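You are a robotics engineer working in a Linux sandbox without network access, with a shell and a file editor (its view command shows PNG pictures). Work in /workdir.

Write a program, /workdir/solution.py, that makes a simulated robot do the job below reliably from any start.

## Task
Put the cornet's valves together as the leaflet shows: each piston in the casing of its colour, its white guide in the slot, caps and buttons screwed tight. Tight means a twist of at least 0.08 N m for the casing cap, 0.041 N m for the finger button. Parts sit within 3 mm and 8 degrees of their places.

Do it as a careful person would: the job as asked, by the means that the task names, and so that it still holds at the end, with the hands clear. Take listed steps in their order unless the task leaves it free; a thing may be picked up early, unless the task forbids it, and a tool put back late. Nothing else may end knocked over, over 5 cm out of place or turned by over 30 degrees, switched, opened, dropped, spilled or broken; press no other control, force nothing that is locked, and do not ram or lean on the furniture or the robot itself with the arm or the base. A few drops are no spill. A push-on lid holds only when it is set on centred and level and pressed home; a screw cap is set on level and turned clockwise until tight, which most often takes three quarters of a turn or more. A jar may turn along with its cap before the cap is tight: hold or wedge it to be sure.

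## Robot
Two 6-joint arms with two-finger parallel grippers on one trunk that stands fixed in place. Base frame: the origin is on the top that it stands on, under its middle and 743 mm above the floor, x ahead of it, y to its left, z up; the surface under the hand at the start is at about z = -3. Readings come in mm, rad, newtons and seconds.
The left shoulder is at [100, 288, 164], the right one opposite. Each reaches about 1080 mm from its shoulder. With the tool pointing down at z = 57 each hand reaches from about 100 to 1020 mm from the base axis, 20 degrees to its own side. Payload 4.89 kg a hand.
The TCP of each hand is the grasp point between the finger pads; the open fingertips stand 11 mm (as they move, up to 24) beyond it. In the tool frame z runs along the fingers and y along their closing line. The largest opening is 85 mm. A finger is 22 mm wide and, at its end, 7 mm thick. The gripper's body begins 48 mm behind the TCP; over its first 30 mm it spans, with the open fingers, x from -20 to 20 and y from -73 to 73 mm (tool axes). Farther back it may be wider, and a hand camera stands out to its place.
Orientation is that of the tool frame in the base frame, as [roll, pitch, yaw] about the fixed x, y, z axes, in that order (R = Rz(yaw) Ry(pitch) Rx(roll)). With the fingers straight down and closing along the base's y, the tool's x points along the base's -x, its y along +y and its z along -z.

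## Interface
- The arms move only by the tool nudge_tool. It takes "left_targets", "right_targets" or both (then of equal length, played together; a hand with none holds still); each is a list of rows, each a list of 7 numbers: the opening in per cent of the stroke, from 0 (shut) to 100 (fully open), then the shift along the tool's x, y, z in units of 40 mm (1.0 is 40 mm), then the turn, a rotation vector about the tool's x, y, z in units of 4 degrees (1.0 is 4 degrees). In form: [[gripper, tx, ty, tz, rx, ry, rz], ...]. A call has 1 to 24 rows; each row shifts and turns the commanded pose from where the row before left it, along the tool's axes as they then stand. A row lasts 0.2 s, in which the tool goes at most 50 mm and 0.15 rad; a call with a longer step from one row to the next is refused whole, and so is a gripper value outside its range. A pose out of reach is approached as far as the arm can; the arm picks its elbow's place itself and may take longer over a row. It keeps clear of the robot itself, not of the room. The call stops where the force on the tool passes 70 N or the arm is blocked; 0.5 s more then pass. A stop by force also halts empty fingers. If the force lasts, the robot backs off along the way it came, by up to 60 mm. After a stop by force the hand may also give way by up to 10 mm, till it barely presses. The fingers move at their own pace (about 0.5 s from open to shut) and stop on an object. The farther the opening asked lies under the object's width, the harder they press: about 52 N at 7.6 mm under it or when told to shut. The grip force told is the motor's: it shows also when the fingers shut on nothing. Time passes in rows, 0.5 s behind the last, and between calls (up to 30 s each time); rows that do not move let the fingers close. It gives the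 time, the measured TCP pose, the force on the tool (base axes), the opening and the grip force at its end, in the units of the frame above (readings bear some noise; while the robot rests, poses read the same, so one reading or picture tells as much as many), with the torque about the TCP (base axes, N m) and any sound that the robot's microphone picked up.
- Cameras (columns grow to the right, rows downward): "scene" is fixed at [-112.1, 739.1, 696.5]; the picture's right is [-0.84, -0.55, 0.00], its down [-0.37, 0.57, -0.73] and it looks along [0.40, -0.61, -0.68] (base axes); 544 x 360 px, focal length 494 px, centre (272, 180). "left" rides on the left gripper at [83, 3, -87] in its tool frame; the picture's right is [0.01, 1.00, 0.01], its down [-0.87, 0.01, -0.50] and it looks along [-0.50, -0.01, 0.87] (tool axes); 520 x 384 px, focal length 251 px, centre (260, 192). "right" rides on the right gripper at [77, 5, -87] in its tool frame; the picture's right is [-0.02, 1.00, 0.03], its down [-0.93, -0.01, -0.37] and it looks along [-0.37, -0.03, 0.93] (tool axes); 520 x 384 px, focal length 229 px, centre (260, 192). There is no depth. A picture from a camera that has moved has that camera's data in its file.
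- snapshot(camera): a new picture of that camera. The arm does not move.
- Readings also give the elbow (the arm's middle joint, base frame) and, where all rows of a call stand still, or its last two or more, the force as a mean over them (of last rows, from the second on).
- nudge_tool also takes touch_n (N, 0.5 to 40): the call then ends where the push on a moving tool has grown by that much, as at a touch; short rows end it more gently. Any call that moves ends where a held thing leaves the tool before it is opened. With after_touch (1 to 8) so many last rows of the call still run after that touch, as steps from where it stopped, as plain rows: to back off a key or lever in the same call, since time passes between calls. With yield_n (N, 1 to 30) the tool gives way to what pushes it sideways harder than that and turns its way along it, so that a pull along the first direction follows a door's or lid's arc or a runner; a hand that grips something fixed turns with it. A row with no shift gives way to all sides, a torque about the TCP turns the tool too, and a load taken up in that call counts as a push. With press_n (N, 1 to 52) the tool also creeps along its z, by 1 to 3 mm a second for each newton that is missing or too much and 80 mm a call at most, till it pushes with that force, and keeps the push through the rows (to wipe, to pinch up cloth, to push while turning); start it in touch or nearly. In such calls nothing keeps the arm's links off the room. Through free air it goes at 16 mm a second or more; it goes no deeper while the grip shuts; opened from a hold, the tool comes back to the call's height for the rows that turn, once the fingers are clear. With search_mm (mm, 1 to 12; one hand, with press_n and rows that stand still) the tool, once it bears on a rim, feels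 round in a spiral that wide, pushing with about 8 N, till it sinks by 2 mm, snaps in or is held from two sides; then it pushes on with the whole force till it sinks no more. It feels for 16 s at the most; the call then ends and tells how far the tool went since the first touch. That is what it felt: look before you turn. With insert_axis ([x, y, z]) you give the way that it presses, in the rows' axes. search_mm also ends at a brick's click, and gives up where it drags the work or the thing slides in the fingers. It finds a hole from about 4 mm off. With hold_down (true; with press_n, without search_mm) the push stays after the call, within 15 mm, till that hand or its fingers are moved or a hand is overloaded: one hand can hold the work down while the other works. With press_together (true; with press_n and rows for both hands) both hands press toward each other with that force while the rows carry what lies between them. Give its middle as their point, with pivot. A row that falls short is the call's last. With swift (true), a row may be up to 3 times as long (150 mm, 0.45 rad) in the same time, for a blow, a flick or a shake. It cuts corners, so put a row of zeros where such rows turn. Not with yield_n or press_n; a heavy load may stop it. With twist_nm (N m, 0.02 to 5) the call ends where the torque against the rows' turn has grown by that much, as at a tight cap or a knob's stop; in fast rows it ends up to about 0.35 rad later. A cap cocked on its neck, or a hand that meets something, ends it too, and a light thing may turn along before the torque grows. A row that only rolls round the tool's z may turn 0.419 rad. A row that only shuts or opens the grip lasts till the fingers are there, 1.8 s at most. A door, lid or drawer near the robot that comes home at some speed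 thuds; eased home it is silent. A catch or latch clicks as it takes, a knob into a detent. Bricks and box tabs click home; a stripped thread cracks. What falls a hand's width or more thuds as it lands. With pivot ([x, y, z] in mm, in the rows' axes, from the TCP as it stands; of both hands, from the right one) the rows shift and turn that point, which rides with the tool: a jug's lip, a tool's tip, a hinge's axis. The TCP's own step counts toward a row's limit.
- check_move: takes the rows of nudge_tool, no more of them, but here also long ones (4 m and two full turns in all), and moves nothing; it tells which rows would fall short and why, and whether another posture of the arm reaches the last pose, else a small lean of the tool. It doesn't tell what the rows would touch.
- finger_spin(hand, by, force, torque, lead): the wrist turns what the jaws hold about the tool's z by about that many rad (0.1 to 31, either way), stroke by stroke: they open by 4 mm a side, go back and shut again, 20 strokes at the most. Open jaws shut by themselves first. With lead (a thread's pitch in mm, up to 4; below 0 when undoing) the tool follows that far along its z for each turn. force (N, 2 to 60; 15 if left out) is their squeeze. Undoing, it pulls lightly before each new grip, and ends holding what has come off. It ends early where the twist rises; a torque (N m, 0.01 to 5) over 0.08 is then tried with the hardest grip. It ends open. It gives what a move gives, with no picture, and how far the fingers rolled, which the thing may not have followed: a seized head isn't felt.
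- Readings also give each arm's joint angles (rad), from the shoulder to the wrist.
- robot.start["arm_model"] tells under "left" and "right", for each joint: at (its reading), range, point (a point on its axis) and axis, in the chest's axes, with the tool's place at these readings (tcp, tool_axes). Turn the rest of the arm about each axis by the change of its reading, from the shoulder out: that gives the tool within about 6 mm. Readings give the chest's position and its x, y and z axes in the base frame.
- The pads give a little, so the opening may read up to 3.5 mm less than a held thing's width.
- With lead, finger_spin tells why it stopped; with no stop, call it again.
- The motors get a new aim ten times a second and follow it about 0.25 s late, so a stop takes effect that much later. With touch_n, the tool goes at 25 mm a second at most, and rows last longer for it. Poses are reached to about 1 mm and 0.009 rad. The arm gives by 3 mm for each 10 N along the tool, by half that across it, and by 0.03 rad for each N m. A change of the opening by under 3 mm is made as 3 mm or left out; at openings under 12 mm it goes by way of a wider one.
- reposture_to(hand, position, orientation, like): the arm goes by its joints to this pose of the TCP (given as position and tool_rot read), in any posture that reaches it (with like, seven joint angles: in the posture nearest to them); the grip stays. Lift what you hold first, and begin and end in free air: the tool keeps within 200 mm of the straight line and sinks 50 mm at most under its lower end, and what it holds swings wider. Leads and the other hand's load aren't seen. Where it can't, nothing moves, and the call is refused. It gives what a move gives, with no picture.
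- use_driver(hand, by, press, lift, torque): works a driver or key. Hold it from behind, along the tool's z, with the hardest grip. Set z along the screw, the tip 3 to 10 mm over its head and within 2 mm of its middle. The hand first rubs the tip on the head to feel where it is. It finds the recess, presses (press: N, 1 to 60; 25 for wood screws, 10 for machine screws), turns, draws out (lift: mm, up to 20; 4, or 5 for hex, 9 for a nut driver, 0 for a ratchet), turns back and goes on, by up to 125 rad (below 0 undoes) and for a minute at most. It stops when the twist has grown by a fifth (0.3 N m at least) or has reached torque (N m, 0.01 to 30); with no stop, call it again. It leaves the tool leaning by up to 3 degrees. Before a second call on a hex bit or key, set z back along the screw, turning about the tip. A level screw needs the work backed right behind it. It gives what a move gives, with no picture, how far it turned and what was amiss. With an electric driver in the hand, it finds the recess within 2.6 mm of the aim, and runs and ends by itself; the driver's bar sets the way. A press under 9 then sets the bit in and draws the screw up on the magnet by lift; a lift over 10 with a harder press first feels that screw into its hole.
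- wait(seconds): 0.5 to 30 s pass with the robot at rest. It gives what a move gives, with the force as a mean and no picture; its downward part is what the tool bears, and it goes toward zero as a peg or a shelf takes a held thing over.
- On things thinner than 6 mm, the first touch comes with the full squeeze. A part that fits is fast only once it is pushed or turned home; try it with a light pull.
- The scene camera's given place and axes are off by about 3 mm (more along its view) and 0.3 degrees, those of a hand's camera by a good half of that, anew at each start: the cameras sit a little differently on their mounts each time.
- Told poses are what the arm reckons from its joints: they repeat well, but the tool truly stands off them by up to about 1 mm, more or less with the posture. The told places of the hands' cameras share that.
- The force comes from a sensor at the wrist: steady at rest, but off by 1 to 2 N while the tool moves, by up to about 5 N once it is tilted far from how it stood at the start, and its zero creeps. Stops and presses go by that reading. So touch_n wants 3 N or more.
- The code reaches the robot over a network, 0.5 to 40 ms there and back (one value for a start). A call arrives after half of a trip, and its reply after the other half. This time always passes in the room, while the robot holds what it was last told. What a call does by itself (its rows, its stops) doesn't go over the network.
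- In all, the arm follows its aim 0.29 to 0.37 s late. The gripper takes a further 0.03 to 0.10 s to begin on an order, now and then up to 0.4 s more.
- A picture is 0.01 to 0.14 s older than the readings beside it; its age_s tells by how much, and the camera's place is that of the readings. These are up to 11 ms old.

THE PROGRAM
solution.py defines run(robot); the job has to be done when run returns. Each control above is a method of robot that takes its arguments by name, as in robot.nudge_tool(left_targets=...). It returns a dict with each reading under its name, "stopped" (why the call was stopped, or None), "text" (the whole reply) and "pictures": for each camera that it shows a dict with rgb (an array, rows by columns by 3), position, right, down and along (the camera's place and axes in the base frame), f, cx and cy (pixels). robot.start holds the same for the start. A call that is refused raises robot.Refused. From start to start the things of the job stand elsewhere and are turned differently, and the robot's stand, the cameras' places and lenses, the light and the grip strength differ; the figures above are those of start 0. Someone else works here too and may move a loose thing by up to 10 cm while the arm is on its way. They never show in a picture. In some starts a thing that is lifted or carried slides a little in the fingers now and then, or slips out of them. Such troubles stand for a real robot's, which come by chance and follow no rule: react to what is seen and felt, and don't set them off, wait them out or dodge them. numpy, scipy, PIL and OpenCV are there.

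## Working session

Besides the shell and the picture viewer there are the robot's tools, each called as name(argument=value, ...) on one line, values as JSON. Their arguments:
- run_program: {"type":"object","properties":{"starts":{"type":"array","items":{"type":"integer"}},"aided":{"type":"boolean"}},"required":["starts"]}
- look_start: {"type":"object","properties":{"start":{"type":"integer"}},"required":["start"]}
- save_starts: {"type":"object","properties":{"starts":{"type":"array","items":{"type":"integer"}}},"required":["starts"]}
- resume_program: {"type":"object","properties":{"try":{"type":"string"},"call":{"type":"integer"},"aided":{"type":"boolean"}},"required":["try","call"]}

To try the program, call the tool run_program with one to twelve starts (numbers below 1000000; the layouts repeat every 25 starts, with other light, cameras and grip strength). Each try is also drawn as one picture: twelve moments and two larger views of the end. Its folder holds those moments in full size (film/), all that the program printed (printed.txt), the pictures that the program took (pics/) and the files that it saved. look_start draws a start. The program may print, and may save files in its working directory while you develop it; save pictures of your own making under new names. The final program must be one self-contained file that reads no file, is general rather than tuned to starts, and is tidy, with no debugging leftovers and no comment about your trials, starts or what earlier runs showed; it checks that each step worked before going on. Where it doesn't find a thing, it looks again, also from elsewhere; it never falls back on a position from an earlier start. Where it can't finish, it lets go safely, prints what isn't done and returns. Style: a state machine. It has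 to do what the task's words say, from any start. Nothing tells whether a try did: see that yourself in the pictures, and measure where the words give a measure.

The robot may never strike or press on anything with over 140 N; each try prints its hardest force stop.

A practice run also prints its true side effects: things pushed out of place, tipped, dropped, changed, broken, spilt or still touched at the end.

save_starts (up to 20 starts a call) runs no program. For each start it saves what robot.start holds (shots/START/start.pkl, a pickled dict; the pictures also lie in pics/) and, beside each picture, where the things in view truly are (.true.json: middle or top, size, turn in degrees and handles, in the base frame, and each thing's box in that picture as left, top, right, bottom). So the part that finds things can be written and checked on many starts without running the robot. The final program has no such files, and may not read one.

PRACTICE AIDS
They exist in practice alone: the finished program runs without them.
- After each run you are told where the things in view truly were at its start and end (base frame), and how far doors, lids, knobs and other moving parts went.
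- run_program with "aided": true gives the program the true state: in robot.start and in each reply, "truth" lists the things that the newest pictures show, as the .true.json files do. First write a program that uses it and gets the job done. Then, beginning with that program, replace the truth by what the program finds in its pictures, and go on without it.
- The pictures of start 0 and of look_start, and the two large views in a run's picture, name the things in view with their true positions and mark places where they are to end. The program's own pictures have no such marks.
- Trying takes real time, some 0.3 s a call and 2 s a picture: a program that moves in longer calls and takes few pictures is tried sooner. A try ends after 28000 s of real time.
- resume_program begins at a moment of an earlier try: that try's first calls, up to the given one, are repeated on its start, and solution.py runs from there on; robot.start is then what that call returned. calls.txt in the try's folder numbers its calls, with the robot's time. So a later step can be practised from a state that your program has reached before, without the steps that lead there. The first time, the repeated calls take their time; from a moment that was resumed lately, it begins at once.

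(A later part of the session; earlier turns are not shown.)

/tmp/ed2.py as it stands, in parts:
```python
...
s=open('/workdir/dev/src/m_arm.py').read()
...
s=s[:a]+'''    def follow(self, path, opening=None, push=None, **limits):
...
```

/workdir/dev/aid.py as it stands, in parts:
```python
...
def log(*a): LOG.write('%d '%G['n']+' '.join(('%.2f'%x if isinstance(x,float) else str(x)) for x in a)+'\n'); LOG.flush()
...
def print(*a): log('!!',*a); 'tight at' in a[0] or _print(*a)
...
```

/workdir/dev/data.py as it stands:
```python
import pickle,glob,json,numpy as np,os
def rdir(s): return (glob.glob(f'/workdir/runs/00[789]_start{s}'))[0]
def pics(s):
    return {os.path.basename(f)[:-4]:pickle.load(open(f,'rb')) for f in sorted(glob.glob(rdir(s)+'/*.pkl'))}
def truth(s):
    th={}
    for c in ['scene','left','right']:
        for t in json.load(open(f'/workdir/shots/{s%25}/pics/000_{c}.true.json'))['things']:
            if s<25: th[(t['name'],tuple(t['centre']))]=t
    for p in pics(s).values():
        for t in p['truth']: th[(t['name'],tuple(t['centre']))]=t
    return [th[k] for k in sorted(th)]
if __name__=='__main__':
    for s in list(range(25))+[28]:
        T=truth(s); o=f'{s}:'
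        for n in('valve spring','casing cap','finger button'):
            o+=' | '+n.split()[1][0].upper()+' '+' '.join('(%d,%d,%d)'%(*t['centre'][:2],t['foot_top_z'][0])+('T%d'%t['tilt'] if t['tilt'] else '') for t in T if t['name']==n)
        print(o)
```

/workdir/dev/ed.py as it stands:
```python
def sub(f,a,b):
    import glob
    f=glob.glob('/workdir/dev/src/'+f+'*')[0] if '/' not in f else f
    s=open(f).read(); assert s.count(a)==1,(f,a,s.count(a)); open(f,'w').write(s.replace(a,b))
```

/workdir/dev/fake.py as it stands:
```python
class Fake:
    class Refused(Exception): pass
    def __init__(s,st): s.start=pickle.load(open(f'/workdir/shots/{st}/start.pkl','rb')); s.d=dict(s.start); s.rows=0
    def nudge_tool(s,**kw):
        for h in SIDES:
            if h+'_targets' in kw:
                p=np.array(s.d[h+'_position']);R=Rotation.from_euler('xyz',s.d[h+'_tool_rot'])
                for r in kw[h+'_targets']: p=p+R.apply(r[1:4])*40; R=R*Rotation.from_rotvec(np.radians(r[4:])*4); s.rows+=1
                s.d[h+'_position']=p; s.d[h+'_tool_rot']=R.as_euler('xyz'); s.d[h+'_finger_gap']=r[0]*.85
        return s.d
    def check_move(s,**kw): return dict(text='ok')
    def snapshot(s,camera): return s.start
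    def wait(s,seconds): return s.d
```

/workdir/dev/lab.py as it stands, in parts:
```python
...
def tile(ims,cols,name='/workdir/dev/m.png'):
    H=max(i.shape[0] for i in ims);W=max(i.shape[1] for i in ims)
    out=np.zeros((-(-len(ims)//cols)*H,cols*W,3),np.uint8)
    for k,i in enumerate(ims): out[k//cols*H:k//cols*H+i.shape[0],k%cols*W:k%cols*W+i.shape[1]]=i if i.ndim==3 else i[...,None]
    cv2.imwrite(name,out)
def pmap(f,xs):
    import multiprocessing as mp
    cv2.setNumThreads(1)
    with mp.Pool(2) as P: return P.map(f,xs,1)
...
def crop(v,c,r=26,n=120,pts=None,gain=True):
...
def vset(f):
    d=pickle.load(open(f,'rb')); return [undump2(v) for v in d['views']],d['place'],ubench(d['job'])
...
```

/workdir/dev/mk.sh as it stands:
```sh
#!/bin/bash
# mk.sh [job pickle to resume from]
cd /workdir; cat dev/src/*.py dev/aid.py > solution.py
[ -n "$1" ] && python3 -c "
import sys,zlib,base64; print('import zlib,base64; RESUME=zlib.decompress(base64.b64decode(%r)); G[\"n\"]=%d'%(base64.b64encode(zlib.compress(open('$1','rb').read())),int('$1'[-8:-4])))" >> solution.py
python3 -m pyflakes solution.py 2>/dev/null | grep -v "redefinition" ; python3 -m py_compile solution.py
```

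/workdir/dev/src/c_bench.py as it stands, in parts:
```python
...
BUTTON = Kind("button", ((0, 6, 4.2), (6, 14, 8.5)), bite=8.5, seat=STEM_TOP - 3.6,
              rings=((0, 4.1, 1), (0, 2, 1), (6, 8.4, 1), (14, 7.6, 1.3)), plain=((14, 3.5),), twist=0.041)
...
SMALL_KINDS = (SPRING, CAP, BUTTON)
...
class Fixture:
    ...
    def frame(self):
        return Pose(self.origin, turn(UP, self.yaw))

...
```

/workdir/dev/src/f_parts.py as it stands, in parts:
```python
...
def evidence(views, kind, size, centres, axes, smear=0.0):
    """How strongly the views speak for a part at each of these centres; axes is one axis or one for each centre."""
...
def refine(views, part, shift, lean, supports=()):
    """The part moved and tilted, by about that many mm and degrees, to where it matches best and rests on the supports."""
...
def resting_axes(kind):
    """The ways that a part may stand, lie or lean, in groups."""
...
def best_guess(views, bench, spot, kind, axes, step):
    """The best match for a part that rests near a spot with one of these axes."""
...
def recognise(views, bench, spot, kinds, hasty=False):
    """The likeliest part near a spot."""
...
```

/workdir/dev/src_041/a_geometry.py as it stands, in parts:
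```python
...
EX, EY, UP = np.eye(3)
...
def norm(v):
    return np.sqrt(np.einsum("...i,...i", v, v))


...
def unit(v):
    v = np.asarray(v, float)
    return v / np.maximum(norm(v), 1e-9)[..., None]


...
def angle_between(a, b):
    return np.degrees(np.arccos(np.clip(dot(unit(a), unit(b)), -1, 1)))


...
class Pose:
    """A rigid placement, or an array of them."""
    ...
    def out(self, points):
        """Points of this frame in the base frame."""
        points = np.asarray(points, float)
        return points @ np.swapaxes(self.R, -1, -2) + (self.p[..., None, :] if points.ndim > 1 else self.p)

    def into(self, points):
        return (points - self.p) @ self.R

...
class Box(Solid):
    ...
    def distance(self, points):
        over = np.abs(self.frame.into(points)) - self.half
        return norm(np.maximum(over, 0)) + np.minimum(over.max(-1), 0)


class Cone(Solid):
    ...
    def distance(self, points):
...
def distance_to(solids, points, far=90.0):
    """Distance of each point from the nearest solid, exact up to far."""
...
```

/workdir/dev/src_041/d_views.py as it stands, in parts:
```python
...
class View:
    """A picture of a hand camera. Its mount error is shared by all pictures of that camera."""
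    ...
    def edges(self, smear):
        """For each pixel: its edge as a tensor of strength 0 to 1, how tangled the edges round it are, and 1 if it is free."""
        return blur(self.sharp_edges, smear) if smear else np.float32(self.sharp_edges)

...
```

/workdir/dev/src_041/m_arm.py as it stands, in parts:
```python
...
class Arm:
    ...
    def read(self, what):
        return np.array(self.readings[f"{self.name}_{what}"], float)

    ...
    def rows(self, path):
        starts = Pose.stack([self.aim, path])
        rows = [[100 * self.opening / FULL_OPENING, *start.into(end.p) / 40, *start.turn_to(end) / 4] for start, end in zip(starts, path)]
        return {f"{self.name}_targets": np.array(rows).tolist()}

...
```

```bash
cd /workdir; grep -n "no longer" -B22 -A30 runs/042_start58/log.txt | cut -c1-190; ls runs/042_start58 | grep -v pkl
```

```text
209-987 CARRY right t1879 cpu115 mem460
210-989 INSERT right t1882 cpu115 mem460
211-992   sinks False to 22.30 at 26.0* [0. 0.] 0.00 [ 0.5  1.3 -0.7]
212-995   sinks False to 22.30 at 26.4* [ 0.1 -1.2] 0.00 [ 0.   1.1 -0.2]
213-998   sinks False to 22.30 at 26.2* [ 1.1 -0.5] 0.00 [ 0.   0.7 -0.2]
214-1000   sinks True to 22.30 at 22.7* [1.  0.7] 0.00 [-0.8  0.9  1. ]
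215-1002   on stem False
216-1005   sinks True to 22.30 at 22.5* [-0.1  1.2] 0.00 [0.6 1.4 1.7]
217-1007   on stem False
218-1010   sinks True to 22.30 at 23.4* [-1.1  0.5] 0.00 [-0.2  1.8  0.3]
219-1012   on stem False
220-1016   sinks False to 22.30 at 26.1* [-1.  -0.7] 0.00 [-0.5  1.   0.3]
221-1019   sinks False to 22.30 at 26.3* [ 0.2 -2.4] 0.00 [0.3 1.2 0. ]
222-1022   sinks False to 22.30 at 26.4* [ 1.4 -2. ] 0.00 [-0.1  1.   0.5]
223-1025   sinks False to 22.30 at 26.1* [ 2.2 -1. ] 0.00 [-0.2  0.6  0.6]
224-1028   sinks False to 22.30 at 26.4* [2.4 0.2] 0.00 [0.1 1.5 0.3]
225-1030   sinks True to 22.30 at 22.5* [2.  1.4] 0.00 [0.3 1.4 1.3]
226-1034   on stem True
227-1034 TIGHTEN right t1938 cpu115 mem460
228-1034   range 35
229-1040   close False 11.50 15.90 0.0 [-0.2  1.9 -1.2]
230-1040   tw 0*/-1
231:1040 !! Setback: the button is no longer on the green valve.
232-1040 RECOVER right t1949 cpu116 mem460
233-1041 CHECK right t1950 cpu116 mem460
234-1046    proud -8.77 False [ 0.9 -0.1  1.4] 0.00
235-1047 !! Setback: the button is not in the green valve.
236-1047 RECOVER right t1961 cpu116 mem460
237-1047 CHOOSE button green button[192.3 261.   29.6] T24 s13
238-1047 SEARCH right t1961 cpu116 mem460
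239-1069   views left 4 [209.    4.   11.7] 
240-1069 CHOOSE button green button[192.3 261.   29.6] T24 s13
241-1069 SEARCH right t2000 cpu120 mem460
242-1084   views left 3 [-37.  481.    0.5] 
243-1084 CHOOSE button green button[192.3 261.   29.6] T24 s13
244-1084 SEARCH right t2031 cpu123 mem460
245-1100   views right 3 [  35.  -443.     0.5] | true valve spring [194.  375.   34.5] T0 Y177.0
246-1100 CHOOSE button green button[192.3 261.   29.6] T24 s13
247-1100 EXAMINE right t2056 cpu127 mem460
248-1120   views right 4 [192.3 261.   29.6] | true valve spring [  32.7 -279.     5.4] T0 Y9.0
249-1120   rec button[193.8 261.6  30.8] T53 s-4 | true valve spring [  31.2 -279.6    4.2] T0 Y9.0
250-1120 CHOOSE button green button[155.7 508.8  -3.5] T52 s9
251-1120 SEARCH right t2094 cpu133 mem460
252-1140   views left 4 [ 59.  424.    0.5] | true valve spring [ 166.  -442.    34.5] T0 Y9.0
253-1140 CHOOSE button green button[155.7 508.8  -3.5] T52 s9
254-1140 SEARCH right t2129 cpu137 mem460
255-1161   views right 4 [ 659.  -191.     0.5] | true valve spring [-430.   123.    34.5] T0 Y177.0
256-1161 CHOOSE button green button[155.7 508.8  -3.5] T52 s9
257-1161 EXAMINE left t2173 cpu141 mem460
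258-1181   views left 4 [155.7 508.8  -3.5] | true valve spring [  69.3 -526.8   38.5] T0 Y9.0
259-1181   rec button[159.4 506.1  -1.7] T50 s1 | true valve spring [  65.6 -524.1   36.7] T0 Y9.0
260-1181 CHOOSE button green button[ -39.2 -507.9   -3.5] T59 s8
261-1181 SEARCH left t2210 cpu147 mem460
calls.txt
film
film.png
log.txt
pics
printed.txt
raw.txt
solution.py
```

```bash
cd /workdir; for d in runs/042_*; do echo == $d; grep -h "tight at" $d/log.txt | awk '{printf "%s ", $10}'; echo; grep -h "proud" $d/log.txt | awk '{printf "%s ", $3}'; echo; echo "sinksF $(grep -c 'sinks False' $d/log.txt) search $(grep -c SEARCH $d/log.txt) examine $(grep -c EXAMINE $d/log.txt) setdown $(grep -c SET_DOWN $d/log.txt) disagree $(grep -c DISAGREE $d/log.txt) $(grep FINISH $d/log.txt)"; grep -h "heard\|AID ERR" $d/log.txt | cut -c1-80 | head -5; done
```

```text
== runs/042_start25
0.29 0.31 0.24 0.18 0.15 0.16 
-0.52 -0.92 -0.62 -0.65 -0.65 -0.65 -1.86 -1.96 -1.86 
sinksF 0 search 0 examine 14 setdown 2 disagree 0 1014 FINISH right t2071 cpu139 mem454
163 heard: thud
195 heard: thud
231 heard: thud
== runs/042_start51
0.26 0.34 0.23 0.20 0.18 0.13 
-0.63 -0.83 0.27 -0.28 -0.85 -0.65 -1.61 -2.08 -1.51 
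sinksF 2 search 0 examine 14 setdown 2 disagree 0 1037 FINISH right t2073 cpu134 mem457
197 heard: thud
232 heard: thud
== runs/042_start53
0.43 0.27 0.61 0.24 0.25 0.12 
-0.93 -1.03 -1.23 -0.79 -1.13 -0.83 -2.10 -2.30 -2.30 
sinksF 0 search 7 examine 20 setdown 6 disagree 0 1342 FINISH right t2686 cpu257 mem473
237 heard: thud
== runs/042_start54
0.37 0.20 0.22 0.14 0.19 0.13 
-1.12 -1.08 -1.28 -0.77 -0.80 -1.00 -2.39 -2.43 -2.13 
sinksF 0 search 1 examine 19 setdown 6 disagree 0 1228 FINISH right t2563 cpu210 mem468
237 heard: thud
378 heard: thud
== runs/042_start55
0.30 0.19 0.21 0.12 0.12 0.12 
-0.84 -0.94 -0.79 -0.75 -0.55 -0.70 -2.11 -1.81 -1.91 
sinksF 6 search 0 examine 17 setdown 5 disagree 5 1134 FINISH right t2255 cpu184 mem470
205 heard: thud
238 heard: thud
== runs/042_start57
0.21 0.20 0.19 0.13 0.12 0.14 
-0.58 -1.04 -1.04 -0.53 -0.69 -0.53 -2.07 -1.81 -1.81 
sinksF 3 search 0 examine 13 setdown 1 disagree 3 1112 FINISH right t2133 cpu122 mem479
== runs/042_start58
0.35 0.22 0.43 0.13 0.23 0.13 
-1.41 -1.31 -1.11 -0.90 -1.17 -1.00 -2.07 -2.44 -8.77 -2.17 
sinksF 21 search 6 examine 20 setdown 3 disagree 2 1379 FINISH right t2628 cpu189 mem460
223 heard: thud
== runs/042_start61
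0.31 0.26 0.29 0.18 0.19 0.19 
-0.70 0.00 -0.20 -0.75 -0.04 -0.04 -1.43 -1.43 -1.33 
sinksF 5 search 0 examine 15 setdown 2 disagree 0 982 FINISH left t1893 cpu143 mem466
163 heard: thud
230 heard: thud
== runs/042_start64
0.24 0.23 0.21 0.12 0.16 0.14 
-0.78 -0.88 -0.78 -0.66 -0.76 -0.76 -2.04 -2.04 -1.87 
sinksF 0 search 2 examine 16 setdown 3 disagree 0 1089 FINISH left t2111 cpu168 mem464
```

```bash
cd /workdir; sed -n 196,209p runs/042_start58/log.txt | cut -c1-190; sed -n 262,300p runs/042_start58/log.txt | cut -c1-170; awk '$1>=982 && $1<=1041' runs/042_start58/raw.txt | cut -c1-190 | sed -n '1,8p;36,62p'
```

```text
952 !! The blue valve's button is tight at 0.23 N m.
952   tw -30/0 -20/0 -30/0 -20/-0 -30/0 -20/0 -40/-0 -20/1 0/-0 -10/0 -20*/0
952 RELEASE left t1816 cpu109 mem460
954 CHECK left t1819 cpu109 mem460
958    proud -2.44 True [0.2 0.7 1.4] 0.00
959 CHOOSE button green button[ 212.  -316.8    6. ] T24 s44
959 EXAMINE right t1827 cpu109 mem460
976 DISAGREE right hand would fall short: row 7, 8, 9, 10, 11, 12, 13, 14, 15, 16, 17, 18, 19, 20, 21 (row 7: the arm would meet the robot's body; short by 2.0 mm and 0.122 rad; another post
977 DISAGREE right hand would fall short: row 7, 8, 9, 10, 11, 12, 13, 14, 15, 16, 17, 18, 19, 20, 21 (row 7: the arm would meet the robot's body; short by 2.0 mm and 0.122 rad; another post
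981   views right 4 [ 212.  -316.8    6. ] | true finger button [ 2.   0.8 -1. ] T0 Y-61.0
981   rec button[ 212.6 -316.5    4.8] T23 s31 | true finger button [1.4 0.5 0.2] T0 Y-61.0
981 PICK right t1862 cpu115 mem460
986   close True 15.50 15.90 33.9 [ 0.2 -0.1 -1. ]
987 CARRY right t1879 cpu115 mem460
1201   views right 4 [  80.  -401.     0.5] | true valve spring [149.  333.   34.5] T0 Y177.0
1201 CHOOSE button green button[ -39.2 -507.9   -3.5] T59 s8
1201 EXAMINE right t2244 cpu152 mem460
1201   views right 0 [ -39.2 -507.9   -3.5] | true valve spring [268.2 439.9  38.5] T0 Y177.0
1201 CHOOSE button green cap[247.4  60.5  18.3] T83 s14
1201 EXAMINE left t2244 cpu153 mem460
1219   views left 4 [247.4  60.5  18.3] 
1219   rec button[252.6  56.9   7.4] T54 s-4 
1219 CHOOSE button green button[389.    1.6  -1.5] T54 s8
1219 EXAMINE right t2278 cpu158 mem460
1239   views right 4 [389.    1.6  -1.5] 
1239   rec button[387.7   2.2  -3.3] T179 s36 
1239 PICK right t2319 cpu164 mem460
1244   close True 15.50 15.90 34.6 [ 1.9  0.5 -0.1]
1245 CARRY right t2344 cpu171 mem460
1245 SET_DOWN right t2344 cpu171 mem460
1251 CHOOSE button green button[ 500. -320.    2.] T100 s36
1251 EXAMINE right t2363 cpu171 mem460
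1270   views right 4 [ 500. -320.    2.] | true finger button [-5.  0. -4.] T90 Y90.0
1270   rec button[ 495.3 -319.1   -2. ] T88 s24 | true finger button [-0.3 -0.9 -0. ] T90 Y90.0
1270 PICK right t2393 cpu177 mem460
1275   close True 15.50 15.90 35.2 [ 1.1  1.4 -2.7]
1276 CARRY right t2417 cpu183 mem460
1276 SET_DOWN right t2417 cpu183 mem460
1281 CHOOSE button green button[ 500.  -320.     0.1] T0 s24
1281 EXAMINE right t2431 cpu183 mem460
1300   views right 4 [ 500.  -320.     0.1] | true finger button [ 0.  -1.  -3.1] T0 Y-154.0
1300   rec button[ 500.  -320.6   -3.8] T0 s39 | true finger button [-0.  -0.4  0.8] T0 Y-154.0
1300 PICK right t2463 cpu188 mem460
1305   close True 15.50 15.90 34.5 [ 1.4  0.8 -0.5]
1306 CARRY right t2480 cpu188 mem460
1308 INSERT right t2484 cpu188 mem460
1310   sinks True to 22.30 at 21.6 [0. 0.] 0.00 [-0.2 -0.5  3.3]
1314   on stem True
1314 TIGHTEN right t2492 cpu189 mem460
1314   range 35
1372 !! The green valve's button is tight at 0.13 N m.
1372   tw 10/5 10/-2 0/-2 -10/-2 10/-2 20/-2 20/-2 10/-2 10/-2 10/-2 10/-2 20/-2 10*/-2
1372 RELEASE right t2616 cpu189 mem460
982 {'right_targets': 3} [254.9, -316.4, 65.2] [3.136, -0.351, -3.138] [-0.1, 1.2, -1.7] [-0.12, 0.04, 0.08] 29.9 None
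984 {'right_targets': 6} [214.6, -315.0, 73.7] [-3.138, -0.407, -2.374] [0.6, 0.6, -2.2] [-0.12, 0.16, -0.03] 29.5 None
985 {'right_targets': 15, 'touch_n': 4.0} [214.9, -314.4, 29.2] [-3.14, -0.406, -2.367] [0.5, 0.1, -0.8] [-0.01, 0.1, -0.01] 29.9 None
986 {'right_targets': 3} [214.9, -314.4, 29.2] [-3.14, -0.406, -2.367] [0.2, -0.1, -1.0] [0.0, 0.08, -0.01] 15.5 None
987 {'right_targets': 8} [214.4, -314.1, 74.0] [-3.14, -0.417, -2.375] [0.5, 0.4, -2.3] [-0.09, 0.17, -0.01] 15.5 None
989 {'right_targets': 12} [226.3, -49.5, 192.4] [3.14, 0.005, -1.473] [0.0, 0.5, -1.4] [-0.07, -0.02, 0.03] 15.5 None
990 {'right_targets': 4, 'touch_n': 10.0} [226.3, -49.7, 172.4] [3.14, 0.005, -1.475] [0.4, 1.6, -0.5] [-0.21, 0.04, 0.03] 15.5 None
991 {'right_targets': 8, 'touch_n': 3.12} [226.3, -49.3, 169.9] [3.14, 0.005, -1.475] [-0.4, 1.4, -0.9] [-0.18, -0.06, 0.02] 15.5 stopped in row 6 (right hand): the force on the tool changed
1019 {'right_targets': 1} [226.7, -52.3, 172.1] [-3.142, 0.003, -1.478] [0.3, 1.7, -1.4] [-0.22, 0.03, 0.0] 15.5 None
1020 {'right_targets': 1, 'touch_n': 10.8} [227.7, -51.7, 173.1] [-3.142, 0.003, -1.478] [0.0, 1.0, -1.5] [-0.13, -0.01, 0.01] 15.5 None
1021 {'right_targets': 8, 'touch_n': 4.11} [228.0, -51.3, 170.3] [-3.142, 0.003, -1.478] [-0.4, 1.5, -0.5] [-0.18, -0.07, 0.0] 15.5 stopped in row 5 (right hand): the force on the tool chang
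1022 {'right_targets': 1} [227.7, -52.1, 172.1] [-3.142, 0.003, -1.478] [-0.1, 1.5, -0.9] [-0.21, -0.02, 0.0] 15.5 None
1023 {'right_targets': 1, 'touch_n': 10.82} [228.1, -50.7, 172.8] [-3.142, 0.003, -1.478] [0.1, 0.5, -0.7] [-0.07, -0.01, 0.0] 15.5 None
1024 {'right_targets': 8, 'touch_n': 3.3} [228.3, -50.2, 170.0] [-3.142, 0.003, -1.478] [0.2, 1.3, -1.0] [-0.12, 0.02, 0.02] 15.5 stopped in row 6 (right hand): the force on the tool changed
1025 {'right_targets': 1} [229.0, -50.6, 172.5] [3.14, 0.003, -1.47] [-0.2, 1.1, -0.8] [-0.15, -0.03, -0.01] 15.5 None
1026 {'right_targets': 1, 'touch_n': 10.61} [229.2, -49.7, 173.4] [-3.142, 0.003, -1.47] [0.3, 0.9, -1.6] [-0.12, 0.02, -0.01] 15.5 None
1027 {'right_targets': 9, 'touch_n': 4.2} [229.2, -49.4, 170.3] [3.141, 0.004, -1.478] [0.2, 1.5, -0.6] [-0.19, 0.04, 0.0] 15.5 stopped in row 6 (right hand): the force on the tool changed
1028 {'right_targets': 1} [228.0, -49.3, 172.2] [3.141, 0.004, -1.478] [0.1, 2.0, -1.1] [-0.26, 0.03, 0.02] 15.5 None
1029 {'right_targets': 1, 'touch_n': 11.37} [228.5, -48.6, 172.1] [3.141, 0.004, -1.478] [0.0, 2.0, -0.6] [-0.26, 0.0, 0.02] 15.5 None
1030 {'right_targets': 8, 'touch_n': 3.2} [228.7, -47.7, 166.6] [3.141, 0.004, -1.478] [0.3, 1.9, -0.1] [-0.14, 0.0, 0.05] 15.5 stopped in row 8 (right hand): the force on the tool changed
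1031 {'right_targets': 6, 'touch_n': 3.0} [227.9, -48.0, 167.2] [3.14, 0.005, -1.478] [0.0, 3.1, -0.8] [-0.26, -0.01, 0.01] 15.5 stopped in row 4 (right hand): the force on the tool changed
1032 {'right_targets': 1} [228.1, -47.7, 166.7] [3.141, 0.005, -1.478] [0.6, 3.3, 0.4] [-0.25, -0.03, 0.02] 15.5 None
1033 {'right_targets': 6, 'touch_n': 3.86} [230.0, -48.4, 166.3] [-3.135, 0.002, -1.478] [1.2, 2.1, -0.9] [-0.32, 0.1, 0.01] 15.5 stopped in row 5 (right hand): the force on the tool changed
1034 {'right_targets': 1} [228.7, -47.5, 166.5] [3.141, 0.005, -1.478] [1.2, 2.5, -0.7] [-0.27, 0.01, 0.0] 15.5 None
1035 {'right_targets': 6, 'twist_nm': 0.05} [225.9, -45.9, 166.9] [-3.137, 0.007, -2.051] [0.9, 2.4, -1.0] [-0.18, 0.01, 0.0] 15.5 stopped in row 6 (right hand): the torque grew by the amoun
1036 {'right_targets': 3} [225.9, -45.9, 166.9] [-3.138, 0.005, -2.075] [3.9, 4.5, 0.1] [-0.09, -0.03, 0.08] 15.5 None
1037 {'right_targets': 3} [226.1, -45.8, 167.1] [3.138, 0.007, -2.1] [4.8, 5.1, -1.3] [-0.08, -0.09, 0.09] 15.5 None
1038 {'right_targets': 3} [226.2, -45.5, 167.0] [3.138, 0.009, -2.098] [0.1, 2.2, -1.0] [-0.19, 0.02, 0.03] 21.6 None
1039 {'right_targets': 12} [225.9, -43.2, 166.9] [3.14, 0.002, -0.866] [0.3, 1.5, -1.3] [-0.19, 0.04, 0.0] 21.6 None
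1040 {'right_targets': 3} [225.9, -43.1, 166.9] [3.14, 0.002, -0.862] [-0.2, 1.9, -1.2] [-0.26, -0.04, 0.01] 11.5 None
1041 {'right_targets': 4} [225.5, -43.5, 194.5] [3.14, 0.002, -0.862] [0.2, 1.6, -2.0] [-0.22, 0.03, -0.02] 11.2 None
```

```bash
cd /workdir; cat > dev/t_recerr.py <<'E'
import re,glob,sys,numpy as np
n=0
for d in sorted(sum((glob.glob('runs/'+p) for p in sys.argv[1:]),[])):
    for l in open(d+'/log.txt'):
        m=re.match(r'(\d+)\s+rec (\w+)\[(.*?)\] T(\d+) s(-?\d+) \| true (\w+) (\w+) \[(.*?)\] T(\d+)',l)
        if not m or int(m[5])<9: continue
        e=np.array(m[8].split(),float); n+=1; dt=abs(int(m[4])-int(m[9]))
        if m[2]=='spring': dt=min(dt,abs(180-dt))
        if m[2]!=m[7] or np.linalg.norm(e)>2.2 or dt>7: print(d[5:],l.strip()[:140])
print(n)
E
python3 dev/t_recerr.py '03[589]_*' '04[12]_*'
cat > dev/t.py <<'E'
exec(open('dev/lab.py').read())
V,place,b=vset('runs/042_start58/views0981.pkl')
sup=[s for s in b.fixed if s.distance(place)<80]
for ax in resting_axes(BUTTON):
    g=best_guess(V,b,place,BUTTON,ax,2); r=refine(V,g,(1.5,1.5,2),7,sup); r2=refine(V,g,(1.5,1.5,2),7)
    print(g.centre,int(g.tilt),int(g.strength),'->',r.centre,int(r.tilt),int(r.strength),'free',r2.centre,int(r2.tilt),int(r2.strength))
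print(b.tray.frame.into(place),b.level)
tile([crop(v,place,30,240) for v in V],4)
E
OMP_NUM_THREADS=1 python3 dev/t.py
```

```text
035_start30 942   rec button[391.9 -78.3   1.9] T156 s11 | true finger button [ 1.1 -0.7 -1.9] T52 Y27.0
035_start30 962   rec button[391.8 -78.3   1.7] T156 s11 | true finger button [ 1.2 -0.7 -1.7] T52 Y27.0
038_start40 713   rec button[ 172.5 -286.5   -3.6] T6 s23 | true finger button [180.5  15.5   8.6] T0 Y16.0
039_start47 1033   rec button[ 358.8 -279.8    5.2] T5 s33 | true finger button [ 2.2 -0.2 -0.2] T0 Y-31.0
039_start71 689   rec button[ 346.6 -388.8   -0.1] T2 s13 | true finger button [-60.6 -26.2   1.1] T0 Y-123.0
042_start58 981   rec button[ 212.6 -316.5    4.8] T23 s31 | true finger button [1.4 0.5 0.2] T0 Y-61.0
486
[ 214.04 -314.76    5.06] 0 14 -> [ 213.52 -315.55    4.28] 0 30 free [ 212.82 -315.94    4.11] 15 34
[ 212.04 -316.76    5.06] 180 -3 -> [ 213.19 -315.94    8.08] 164 16 free [ 213.13 -315.71    8.41] 172 23
[ 214.04 -316.76    6.46] 90 -5 -> [ 215.2  -316.29    6.83] 63 6 free [ 215.28 -316.2    10.86] 60 10
[ 212.04 -316.76    6.09] 24 13 -> [ 212.61 -316.54    4.79] 23 31 free [ 212.83 -315.98    4.14] 15 34
[ 212.04 -316.76    5.62] 52 6 -> [ 211.94 -316.5     5.62] 37 26 free [ 211.9  -316.44    5.19] 33 31
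[-78.3   18.48  15.45] -9.49053455019515
```

View /workdir/dev/m.png

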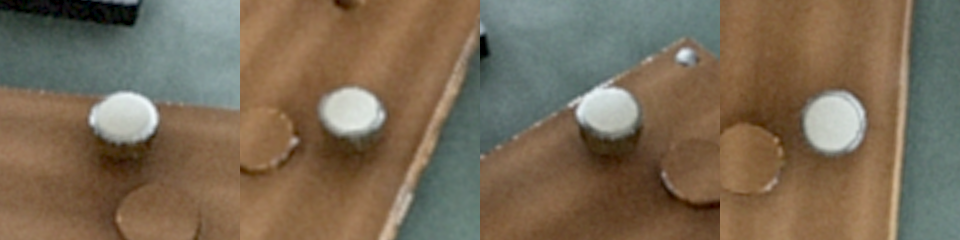

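```bash
cd /workdir/dev; cat > /tmp/e.py <<'E'
from ed import sub
sub('c_','''    twist: float = 0.0      # N m that count as tight
''','''    twist: float = 0.0      # N m that count as tight
    rests: tuple = (0, 90, 180)     # the tilts with which it stays on a flat top
''')
sub('c_','''plain=((14, 3.5),), twist=0.041)''','''plain=((14, 3.5),),
              twist=0.041, rests=(0, 52, 90, 180))''')
sub('f_','''        centres, tilts = part.centre + rows[:, :3], rows[:, 3:] @ sideways
        total = evidence(views, part.kind, part.size, centres, unit(part.axis + tilts), smear)
        if supports:
            turns = Rotation.from_rotvec(np.cross(part.axis, unit(part.axis + tilts))).as_matrix()
            gaps = distance_to(supports, Pose(centres, turns).out(hull), 12.0).min(-1)
            total -= 6 * np.maximum(np.abs(gaps) - 1.2, 0) + np.minimum(norm(rows[:, 3:]) * 0.4, 3)
''','''        centres, axes = part.centre + rows[:, :3], unit(part.axis + rows[:, 3:] @ sideways)
        total = evidence(views, part.kind, part.size, centres, axes, smear)
        if supports:
            turns = Rotation.from_rotvec(np.cross(part.axis, axes)).as_matrix()
            gaps = distance_to(supports, Pose(centres, turns).out(hull), 12.0).min(-1)
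            leaning = np.abs(angle_between(axes, UP)[:, None] - part.kind.rests).min(-1)
            total -= 6 * np.maximum(np.abs(gaps) - 1.2, 0) + np.minimum(0.5 * leaning, 6)
''')
sub('z_','''        """Something that was here has gone, most likely not far."""
        self.hope += (self.hope > 0) * 2 / (1 + (norm((self.spots - place)[..., :2]) / 110) ** 4)
''','''        """Something that was here has gone, most likely not far unless it fell from high up."""
        reach = 110 + 0.4 * (place[2] - self.bench.level)
        self.hope += (self.hope > 0) * 2 / (1 + (norm((self.spots - place)[..., :2]) / reach) ** 4)
''')
E
PYTHONPATH=. python3 /tmp/e.py; cd ..; cat > dev/t_rec2.py <<'E'
exec(open('dev/lab.py').read()); import re
cases=[]
for d in sorted(sum((glob.glob('runs/'+p) for p in sys.argv[1:]),[])):
    for l in open(d+'/log.txt'):
        m=re.match(r'(\d+)\s+rec (\w+)\[(.*?)\] T(\d+) s(-?\d+) \| true (\w+) (\w+) \[(.*?)\] T(\d+)',l)
        if m and norm(np.array(m[8].split(),float))<6: cases.append((d,int(m[1]),m[7],np.array(m[3].split(),float)+np.array(m[8].split(),float),int(m[9]),int(m[5])))
def one(c):
    V,place,b=vset('%s/views%04d.pkl'%c[:2])
    if len(V)<2: return
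    p=recognise(V,b,place,SMALL_KINDS); View.edges.cache_clear(); dt=abs(p.tilt-c[4]); dt=min(dt,abs(180-dt)) if c[2]=='spring' else dt
    if p.kind.name!=c[2] or dt>6 or norm(p.centre-c[3])>2.2 or p.strength<14: print(c[0][5:],c[1],c[2],'T',c[4],'->',p.kind.name,int(p.tilt),'s%d/%d'%(p.strength,c[5]),p.centre-c[3])
    return c[4],dt
R=[r for r in pmap(one,cases) if r]; print(len(R),sorted(collections.Counter(r[0] for r in R).items()),np.mean([r[1] for r in R]))
E
time OMP_NUM_THREADS=1 timeout 570 python3 dev/t_rec2.py '035_start30' '04[12]_*'
```

```text
205 [(0, 182), (23, 1), (25, 2), (26, 1), (52, 2), (90, 15), (180, 2)] 0.8360877177819976
real	1m23.500s
user	2m38.152s
sys	0m7.043s
```

```bash
cd /workdir; time OMP_NUM_THREADS=1 timeout 570 python3 dev/t_rec2.py '03[589]_*'; dev/mk.sh; cat dev/layouts.txt | cut -c1-220 | head -30
```

```text
038_start38 251 spring T 0 -> spring 1 s11/13 [0.07 1.8  1.18]
296 [(0, 258), (25, 1), (26, 1), (27, 2), (51, 1), (52, 2), (55, 1), (90, 24), (180, 6)] 0.7733017231865223
0: | S (288,321,6) (365,354,6) (381,183,-3) | C (91,96,-3) (299,188,-3) (345,101,-3) | B (90,-99,-3) (168,-165,5) (345,-57,-3)
1: | S (141,-39,-6) (171,16,-6) (347,-32,-6) | C (150,-127,-6) (195,-252,2) (269,-392,-6) | B (245,-301,2) (255,-251,2) (421,-281,-6)
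2: | S (240,339,-1) (291,-43,-1) (327,83,-1) | C (88,-69,-1) (380,53,-1) (487,-402,-1) | B (146,-167,-2)T90 (318,-346,7) (373,-427,-1)
3: | S (69,182,-4) (167,496,-4) (295,99,-4) | C (60,-246,-4) (164,-335,-4) (196,-193,4) | B (69,-146,-4) (263,24,-6)T90 (317,-257,-7)T90
4: | S (93,-3,-2) (140,3,-2) (322,151,-2) | C (164,-157,-2) (345,-334,-2) (385,-146,-2) | B (137,-251,-2) (338,-115,-2) (375,-80,-2)
5: | S (116,4,-8) (283,263,0) (335,426,-8) | C (124,-97,-8) (230,-339,0) (348,-218,-10)T25 | B (332,-104,-8) (432,-207,-8) (438,-362,-8)T180
6: | S (331,147,-10) (372,429,-10) (392,35,-10) | C (224,-189,-2) (305,-37,-10) (374,-93,-10) | B (99,-113,-10) (165,-139,-10) (331,-90,-10)
7: | S (41,221,-5) (384,14,-5) (480,222,-5) | C (268,-386,-5) (298,-264,3) (391,-123,-5) | B (154,-277,-5) (245,-220,3) (379,-47,-5)
8: | S (305,113,-10) (319,-20,-10) (479,228,-10) | C (53,-133,-10) (106,-43,-10) (267,-307,-2) | B (136,-175,-10) (214,-316,-2) (400,-435,-10)
9: | S (122,84,-7) (346,114,-7) (370,443,-7) | C (81,-63,-7) (146,-338,-7) (321,-388,-7) | B (284,-201,0)T90 (304,38,-7) (380,-116,-7)
10: | S (51,283,-8) (112,44,-8) (123,165,-8) | C (271,-310,0) (281,-420,-8) (531,-334,-8) | B (307,-392,-8) (318,-35,-8) (349,-248,0)
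11: | S (25,257,-2) (111,71,-2) (362,41,-2) | C (6,-215,-2) (149,-295,6) (350,-292,-2) | B (63,-291,-2) (223,-293,6) (263,-199,6)
12: | S (343,142,-7) (364,-104,-7) (384,113,-7) | C (51,-240,-7) (112,-133,-7) (379,-194,-7) | B (155,-236,-7)T180 (307,-325,1) (319,-420,-7)
13: | S (115,66,-7) (157,345,-7) (258,474,-7) | C (103,-113,-7) (198,-266,1) (386,-180,-7) | B (137,-266,-7) (160,57,-7) (163,-40,-7)
14: | S (130,26,-8) (330,55,-8) (386,157,-8) | C (313,-237,-9)T24 (345,-47,-8) (404,-8,-8) | B (163,-262,-8)T180 (334,-111,-8) (362,-275,0)
15: | S (106,-30,-10) (361,33,-10) (404,340,-10) | C (144,-121,-10) (387,-173,-10) (439,-75,-10) | B (149,-148,-10)T180 (172,-286,-10) (353,-271,-2)
16: | S (83,284,0) (92,-48,0) (328,-40,0) | C (358,-106,0) (385,-236,0) (390,-16,0) | B (146,-231,0) (190,-337,8) (280,-275,0)
17: | S (166,236,8) (258,399,0) (351,-114,0) | C (77,-234,0) (149,-79,0) (384,-310,8) | B (127,-98,0) (196,57,12) (393,-366,8)
18: | S (115,294,-8) (404,136,-8) (480,314,-8) | C (128,-265,-8) (368,-450,-8) (560,-308,-8) | B (242,-294,0) (309,-316,0) (388,-396,-8)
19: | S (88,168,-8) (224,147,-8) (315,332,-8) | C (268,-329,0) (359,-167,-8) (364,-469,-8) | B (288,-131,-8) (326,-80,-8) (361,-205,-8)
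20: | S (411,226,-10) (429,132,-10) (434,342,-10) | C (129,48,-10) (186,-192,-2) (410,-268,-10) | B (137,-146,-10) (179,-312,-2) (355,-201,-10)
21: | S (200,325,1) (225,370,-7) (383,57,-7) | C (126,-288,-7) (331,35,-7) (445,-264,-7) | B (256,-210,-7)T180 (257,-401,-7) (347,-389,-7)
22: | S (272,140,-2) (324,365,-2) (330,96,-2) | C (189,-490,-2) (304,10,-2) (319,-268,-3)T25 | B (100,-202,-2) (278,-312,6) (361,-280,-2)
23: | S (125,92,-8) (163,175,-8) (258,458,-8) | C (124,-3,-8) (156,-142,-8) (483,-311,-8) | B (125,-230,-8) (290,-264,-4)T90 (358,31,-8)
24: | S (218,399,-10)T90 (340,-36,-7) (394,300,-7) | C (188,-184,-9)T27 (397,-46,-7) (418,-185,-7) | B (152,-242,-7) (233,-52,5) (333,-346,-7)
28: | S (69,182,-4) (167,496,-4) (295,99,-4) | C (60,-246,-4) (164,-335,-4) (196,-193,4) | B (69,-146,-4) (278,-4,-4)T180 (316,-257,-7)T90
real	1m55.755s
user	3m38.731s
sys	0m9.622s
```

run_program(starts=[65,66,67,68,69,70,96,73,74], aided=true)

```text
start 65: the program ran to its end; ended at 1472 s after 757 calls; force stops 0; side effects: none; picture: runs/043_start65/film.png
truly, at the start (base frame, mm): valve spring middle [361.0, 33.0, 7.0], turned -90.0 degrees; red piston middle [201.0, 260.0, 45.0], turned -50.0 degrees; valve spring middle [404.0, 340.0, 7.0], turned 118.0 degrees; green piston middle [251.0, 265.0, 45.0], turned -135.0 degrees; blue piston middle [303.0, 269.0, 45.0], turned -65.0 degrees; casing cap middle [439.0, -74.0, -5.0], turned -117.0 degrees; finger button middle [353.0, -271.0, 5.0], turned 16.0 degrees; casing cap middle [144.0, -121.0, -5.0], turned -89.0 degrees; finger button middle [172.0, -286.0, -3.0], turned -9.0 degrees; casing cap middle [387.0, -173.0, -5.0], turned 172.0 degrees; leaflet middle [579.0, -29.0, 123.0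], turned -88.0 degrees
truly, at the end (base frame, mm): green piston middle [477.0, 130.0, -1.0], turned 1.0 degrees; blue piston middle [240.0, -68.0, 96.0], turned -85.0 degrees; casing cap middle [439.0, -74.0, -5.0], turned -117.0 degrees; finger button middle [353.0, -271.0, 5.0], turned 16.0 degrees; casing cap middle [144.0, -121.0, -5.0], turned -89.0 degrees; casing cap middle [387.0, -173.0, -5.0], turned 172.0 degrees
Setback: the left arm was stopped on its way: the arm fell short.
Setback: the left arm was stopped on its way: the arm fell short.
Setback: the piston has slid in the fingers.
Setback: the piston is not where it was seen.
Setback: no hand gets at the piston.
Setback: no hand gets at the piston.
Setback: no hand gets at the piston.
Setback: no hand gets at the piston.
Setback: no hand gets at the piston.
Setback: no hand gets at the piston.
Setback: no hand gets at the piston.
Setback: no hand gets at the piston.
Setback: no hand gets at the piston.
Setback: no hand gets at the piston.
Setback: no hand gets at the piston.
Setback: no hand gets at the piston.
Not done: the red valve's cap, the red valve's button, the blue valve's cap, the blue valve's button, the green valve's piston, the green valve's cap, the green valve's button.

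start 66: the program ran to its end; ended at 1933 s after 971 calls; force stops 0; side effects: none; picture: runs/043_start66/film.png
truly, at the start (base frame, mm): valve spring middle [328.0, -40.0, 18.0], turned -84.0 degrees; red piston middle [250.0, 250.0, 60.0], turned -61.0 degrees; valve spring middle [83.0, 284.0, 18.0], turned 20.0 degrees; green piston middle [306.0, 245.0, 60.0], turned -146.0 degrees; blue piston middle [363.0, 238.0, 60.0], turned -76.0 degrees; casing cap middle [358.0, -106.0, 5.0], turned 1.0 degrees; casing cap middle [385.0, -236.0, 5.0], turned 107.0 degrees; casing cap middle [390.0, -16.0, 5.0], turned 112.0 degrees; leaflet middle [566.0, -63.0, 132.0], turned -97.0 degrees
truly, at the end (base frame, mm): casing cap middle [235.0, -58.0, 137.0], turned 107.0 degrees; finger button middle [235.0, -59.0, 165.0], turned -24.0 degrees; casing cap middle [232.0, -86.0, 137.0], turned -147.0 degrees; finger button middle [232.0, -86.0, 165.0], turned -73.0 degrees; casing cap middle [238.0, -31.0, 137.0], turned -126.0 degrees; finger button middle [238.0, -31.0, 165.0], turned 152.0 degrees
The valves are put together.

start 67: the program ran to its end; ended at 2120 s after 970 calls; force stops 0; side effects: none; picture: runs/043_start67/film.png
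truly, at the start (base frame, mm): valve spring middle [166.0, 236.0, 27.0], turned -179.0 degrees; red piston middle [194.0, 277.0, 62.0], turned -48.0 degrees; valve spring middle [351.0, -114.0, 19.0], turned -75.0 degrees; green piston middle [310.0, 292.0, 62.0], turned -133.0 degrees; valve spring middle [258.0, 399.0, 19.0], turned -80.0 degrees; blue piston middle [253.0, 284.0, 62.0], turned -63.0 degrees; casing cap middle [384.0, -310.0, 13.0], turned -129.0 degrees; finger button middle [127.0, -98.0, 7.0], turned -111.0 degrees; casing cap middle [77.0, -234.0, 5.0], turned 59.0 degrees; finger button middle [196.0, 57.0, 20.0], turned 146.0 degrees; casing cap middle [149.0, -79.0, 5.0], turned 41.0 degrees; finger button middle [393.0, -366.0, 15.0], turned 34.0 degrees; leaflet middle [565.0, 48.0, 132.0], turned -73.0 degrees
truly, at the end (base frame, mm): red piston middle [345.0, -127.0, 9.0], turned 175.0 degrees; green piston middle [247.0, -28.0, 120.0], turned -81.0 degrees; blue piston middle [250.0, -57.0, 120.0], turned -84.0 degrees; casing cap middle [384.0, -310.0, 13.0], turned -129.0 degrees; finger button middle [127.0, -98.0, 7.0], turned -111.0 degrees; casing cap middle [77.0, -234.0, 5.0], turned 59.0 degrees; finger button middle [196.0, 57.0, 20.0], turned 146.0 degrees; casing cap middle [149.0, -79.0, 5.0], turned 41.0 degrees; finger button middle [393.0, -366.0, 15.0], turned 34.0 degrees
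Setback: the left arm was stopped on its way: stopped in row 7 (left hand): the held thing left the tool; the commanded pose is now the measured one.
Setback: the piston has left the fingers.
Setback: the piston is not where it was seen.
Setback: the piston is not where it was seen.
Setback: the piston is not where it was seen.
Setback: the piston is not where it was seen.
Setback: the piston is not where it was seen.
Setback: no hand gets at the piston.
Setback: the piston is not where it was seen.
Setback: the piston is not where it was seen.
Setback: the piston is not where it was seen.
Setback: the piston is not where it was seen.
Setback: the piston is not where it was seen.
Setback: the piston is not where it was seen.
Not done: the red valve's piston, the red valve's cap, the red valve's button, the blue valve's cap, the blue valve's button, the green valve's cap, the green valve's button.

start 68: the program ran to its end; ended at 1806 s after 946 calls; force stops 0; side effects: none; picture: runs/043_start68/film.png
truly, at the start (base frame, mm): red piston middle [312.0, 279.0, 50.0], turned -59.0 degrees; valve spring middle [480.0, 314.0, 10.0], turned -177.0 degrees; green piston middle [367.0, 277.0, 50.0], turned -144.0 degrees; valve spring middle [404.0, 136.0, 10.0], turned -122.0 degrees; blue piston middle [257.0, 283.0, 50.0], turned -74.0 degrees; casing cap middle [560.0, -308.0, -3.0], turned 6.0 degrees; finger button middle [309.0, -316.0, 7.0], turned 73.0 degrees; casing cap middle [368.0, -450.0, -3.0], turned -44.0 degrees; leaflet middle [535.0, -5.0, 124.0], turned -95.0 degrees
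truly, at the end (base frame, mm): casing cap middle [254.0, 2.0, 125.0], turned 28.0 degrees; finger button middle [251.0, -51.0, 152.0], turned -25.0 degrees; casing cap middle [250.0, -51.0, 125.0], turned 166.0 degrees; finger button middle [252.0, -25.0, 152.0], turned 170.0 degrees; casing cap middle [252.0, -25.0, 125.0], turned 158.0 degrees; finger button middle [254.0, 2.0, 152.0], turned -121.0 degrees
The valves are put together.

start 69: the program ran to its end; ended at 2156 s after 1086 calls; force stops 0; side effects: none; picture: runs/043_start69/film.png
truly, at the start (base frame, mm): red piston middle [314.0, 254.0, 56.0], turned -56.0 degrees; valve spring middle [315.0, 332.0, 12.0], turned 159.0 degrees; green piston middle [195.0, 256.0, 56.0], turned -141.0 degrees; valve spring middle [88.0, 168.0, 12.0], turned -21.0 degrees; blue piston middle [255.0, 254.0, 56.0], turned -71.0 degrees; casing cap middle [364.0, -469.0, -2.0], turned 121.0 degrees; casing cap middle [268.0, -329.0, 6.0], turned 164.0 degrees; finger button middle [361.0, -205.0, 0.0], turned -11.0 degrees; casing cap middle [359.0, -167.0, -2.0], turned -17.0 degrees; finger button middle [326.0, -80.0, 0.0], turned -106.0 degrees; leaflet middle [535.0, -68.0, 125.0], turned -99.0 degrees
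truly, at the end (base frame, mm): casing cap middle [211.0, -54.0, 136.0], turned -112.0 degrees; finger button middle [211.0, -55.0, 166.0], turned 131.0 degrees; casing cap middle [210.0, -83.0, 136.0], turned 34.0 degrees; finger button middle [210.0, -83.0, 166.0], turned 122.0 degrees; casing cap middle [211.0, -26.0, 136.0], turned -76.0 degrees; finger button middle [211.0, -26.0, 166.0], turned 147.0 degrees
Setback: the left arm was stopped on its way: stopped in row 7 (left hand): the held thing left the tool; the commanded pose is now the measured one.
The valves are put together.

start 70: the program ran to its end; ended at 2076 s after 1060 calls; force stops 0; side effects: none; picture: runs/043_start70/film.png
truly, at the start (base frame, mm): valve spring middle [411.0, 226.0, 7.0], turned -166.0 degrees; red piston middle [344.0, 329.0, 45.0], turned -61.0 degrees; valve spring middle [434.0, 342.0, 7.0], turned 51.0 degrees; green piston middle [292.0, 336.0, 45.0], turned -146.0 degrees; valve spring middle [429.0, 132.0, 7.0], turned 167.0 degrees; blue piston middle [242.0, 340.0, 45.0], turned -76.0 degrees; casing cap middle [129.0, 48.0, -5.0], turned -31.0 degrees; casing cap middle [186.0, -192.0, 3.0], turned 27.0 degrees; casing cap middle [410.0, -268.0, -5.0], turned 63.0 degrees; leaflet middle [564.0, 12.0, 123.0], turned -93.0 degrees
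truly, at the end (base frame, mm): casing cap middle [219.0, 10.0, 115.0], turned -112.0 degrees; casing cap middle [222.0, 35.0, 115.0], turned 52.0 degrees; casing cap middle [224.0, 60.0, 115.0], turned 132.0 degrees; finger button middle [222.0, 35.0, 141.0], turned 53.0 degrees
The valves are put together.

start 96: the program ran to its end; ended at 1976 s after 1007 calls; force stops 0; side effects: none; picture: runs/043_start96/film.png
truly, at the start (base frame, mm): valve spring middle [200.0, 325.0, 19.0], turned -171.0 degrees; red piston middle [208.0, 290.0, 53.0], turned -53.0 degrees; valve spring middle [383.0, 58.0, 11.0], turned -158.0 degrees; green piston middle [263.0, 293.0, 53.0], turned -138.0 degrees; blue piston middle [320.0, 294.0, 53.0], turned -68.0 degrees; casing cap middle [445.0, -264.0, -2.0], turned 95.0 degrees; casing cap middle [331.0, 35.0, -2.0], turned -5.0 degrees; leaflet middle [525.0, 109.0, 126.0], turned -89.0 degrees
truly, at the end (base frame, mm): casing cap middle [235.0, -44.0, 129.0], turned 49.0 degrees; finger button middle [234.0, -17.0, 156.0], turned 26.0 degrees; casing cap middle [233.0, 11.0, 128.0], turned -126.0 degrees; finger button middle [233.0, 10.0, 156.0], turned 107.0 degrees; casing cap middle [234.0, -17.0, 128.0], turned 119.0 degrees; finger button middle [235.0, -44.0, 156.0], turned -161.0 degrees
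The valves are put together.

start 73: the program ran to its end; ended at 2085 s after 1109 calls; force stops 0; side effects: none; picture: runs/043_start73/film.png
truly, at the start (base frame, mm): valve spring middle [125.0, 92.0, 9.0], turned -103.0 degrees; red piston middle [372.0, 359.0, 50.0], turned -59.0 degrees; valve spring middle [163.0, 175.0, 9.0], turned 11.0 degrees; green piston middle [318.0, 364.0, 50.0], turned -144.0 degrees; valve spring middle [258.0, 458.0, 9.0], turned 48.0 degrees; blue piston middle [264.0, 367.0, 50.0], turned -74.0 degrees; casing cap middle [156.0, -142.0, -3.0], turned -143.0 degrees; finger button middle [125.0, -230.0, -1.0], turned -121.0 degrees; casing cap middle [483.0, -311.0, -3.0], turned -90.0 degrees; casing cap middle [124.0, -3.0, -3.0], turned 163.0 degrees; finger button middle [358.0, 31.0, -1.0], turned -47.0 degrees; leaflet middle [556.0, 65.0, 124.0], turned -102.0 degrees
truly, at the end (base frame, mm): red piston middle [257.0, 86.0, 102.0], turned -100.0 degrees; casing cap middle [253.0, 34.0, 123.0], turned -81.0 degrees; finger button middle [257.0, 86.0, 150.0], turned -111.0 degrees; casing cap middle [258.0, 86.0, 123.0], turned 31.0 degrees; finger button middle [256.0, 60.0, 150.0], turned -71.0 degrees; casing cap middle [256.0, 60.0, 123.0], turned 135.0 degrees; finger button middle [253.0, 33.0, 150.0], turned 39.0 degrees
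Setback: the cap is not where it was seen.
The valves are put together.

start 74: the program ran to its end; ended at 2481 s after 1217 calls; force stops 0; side effects: none; picture: runs/043_start74/film.png
truly, at the start (base frame, mm): valve spring middle [340.0, -36.0, 11.0], turned 55.0 degrees; red piston middle [249.0, 343.0, 52.0], turned -54.0 degrees; green piston middle [194.0, 342.0, 52.0], turned -139.0 degrees; valve spring middle [394.0, 300.0, 11.0], turned 148.0 degrees; blue piston middle [305.0, 345.0, 52.0], turned -69.0 degrees; casing cap middle [418.0, -185.0, -2.0], turned -81.0 degrees; casing cap middle [397.0, -46.0, -2.0], turned 52.0 degrees; finger button middle [333.0, -346.0, 0.0], turned -69.0 degrees; casing cap middle [188.0, -184.0, 3.0], turned 137.0 degrees; finger button middle [152.0, -242.0, 0.0], turned 61.0 degrees; leaflet middle [556.0, 24.0, 126.0], turned -84.0 degrees
truly, at the end (base frame, mm): casing cap middle [218.0, 8.0, 126.0], turned -66.0 degrees; finger button middle [217.0, 34.0, 154.0], turned 79.0 degrees; casing cap middle [217.0, 61.0, 126.0], turned 52.0 degrees; finger button middle [217.0, 61.0, 154.0], turned -167.0 degrees; casing cap middle [217.0, 35.0, 126.0], turned -60.0 degrees; finger button middle [218.0, 8.0, 154.0], turned -95.0 degrees
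The valves are put together.
```

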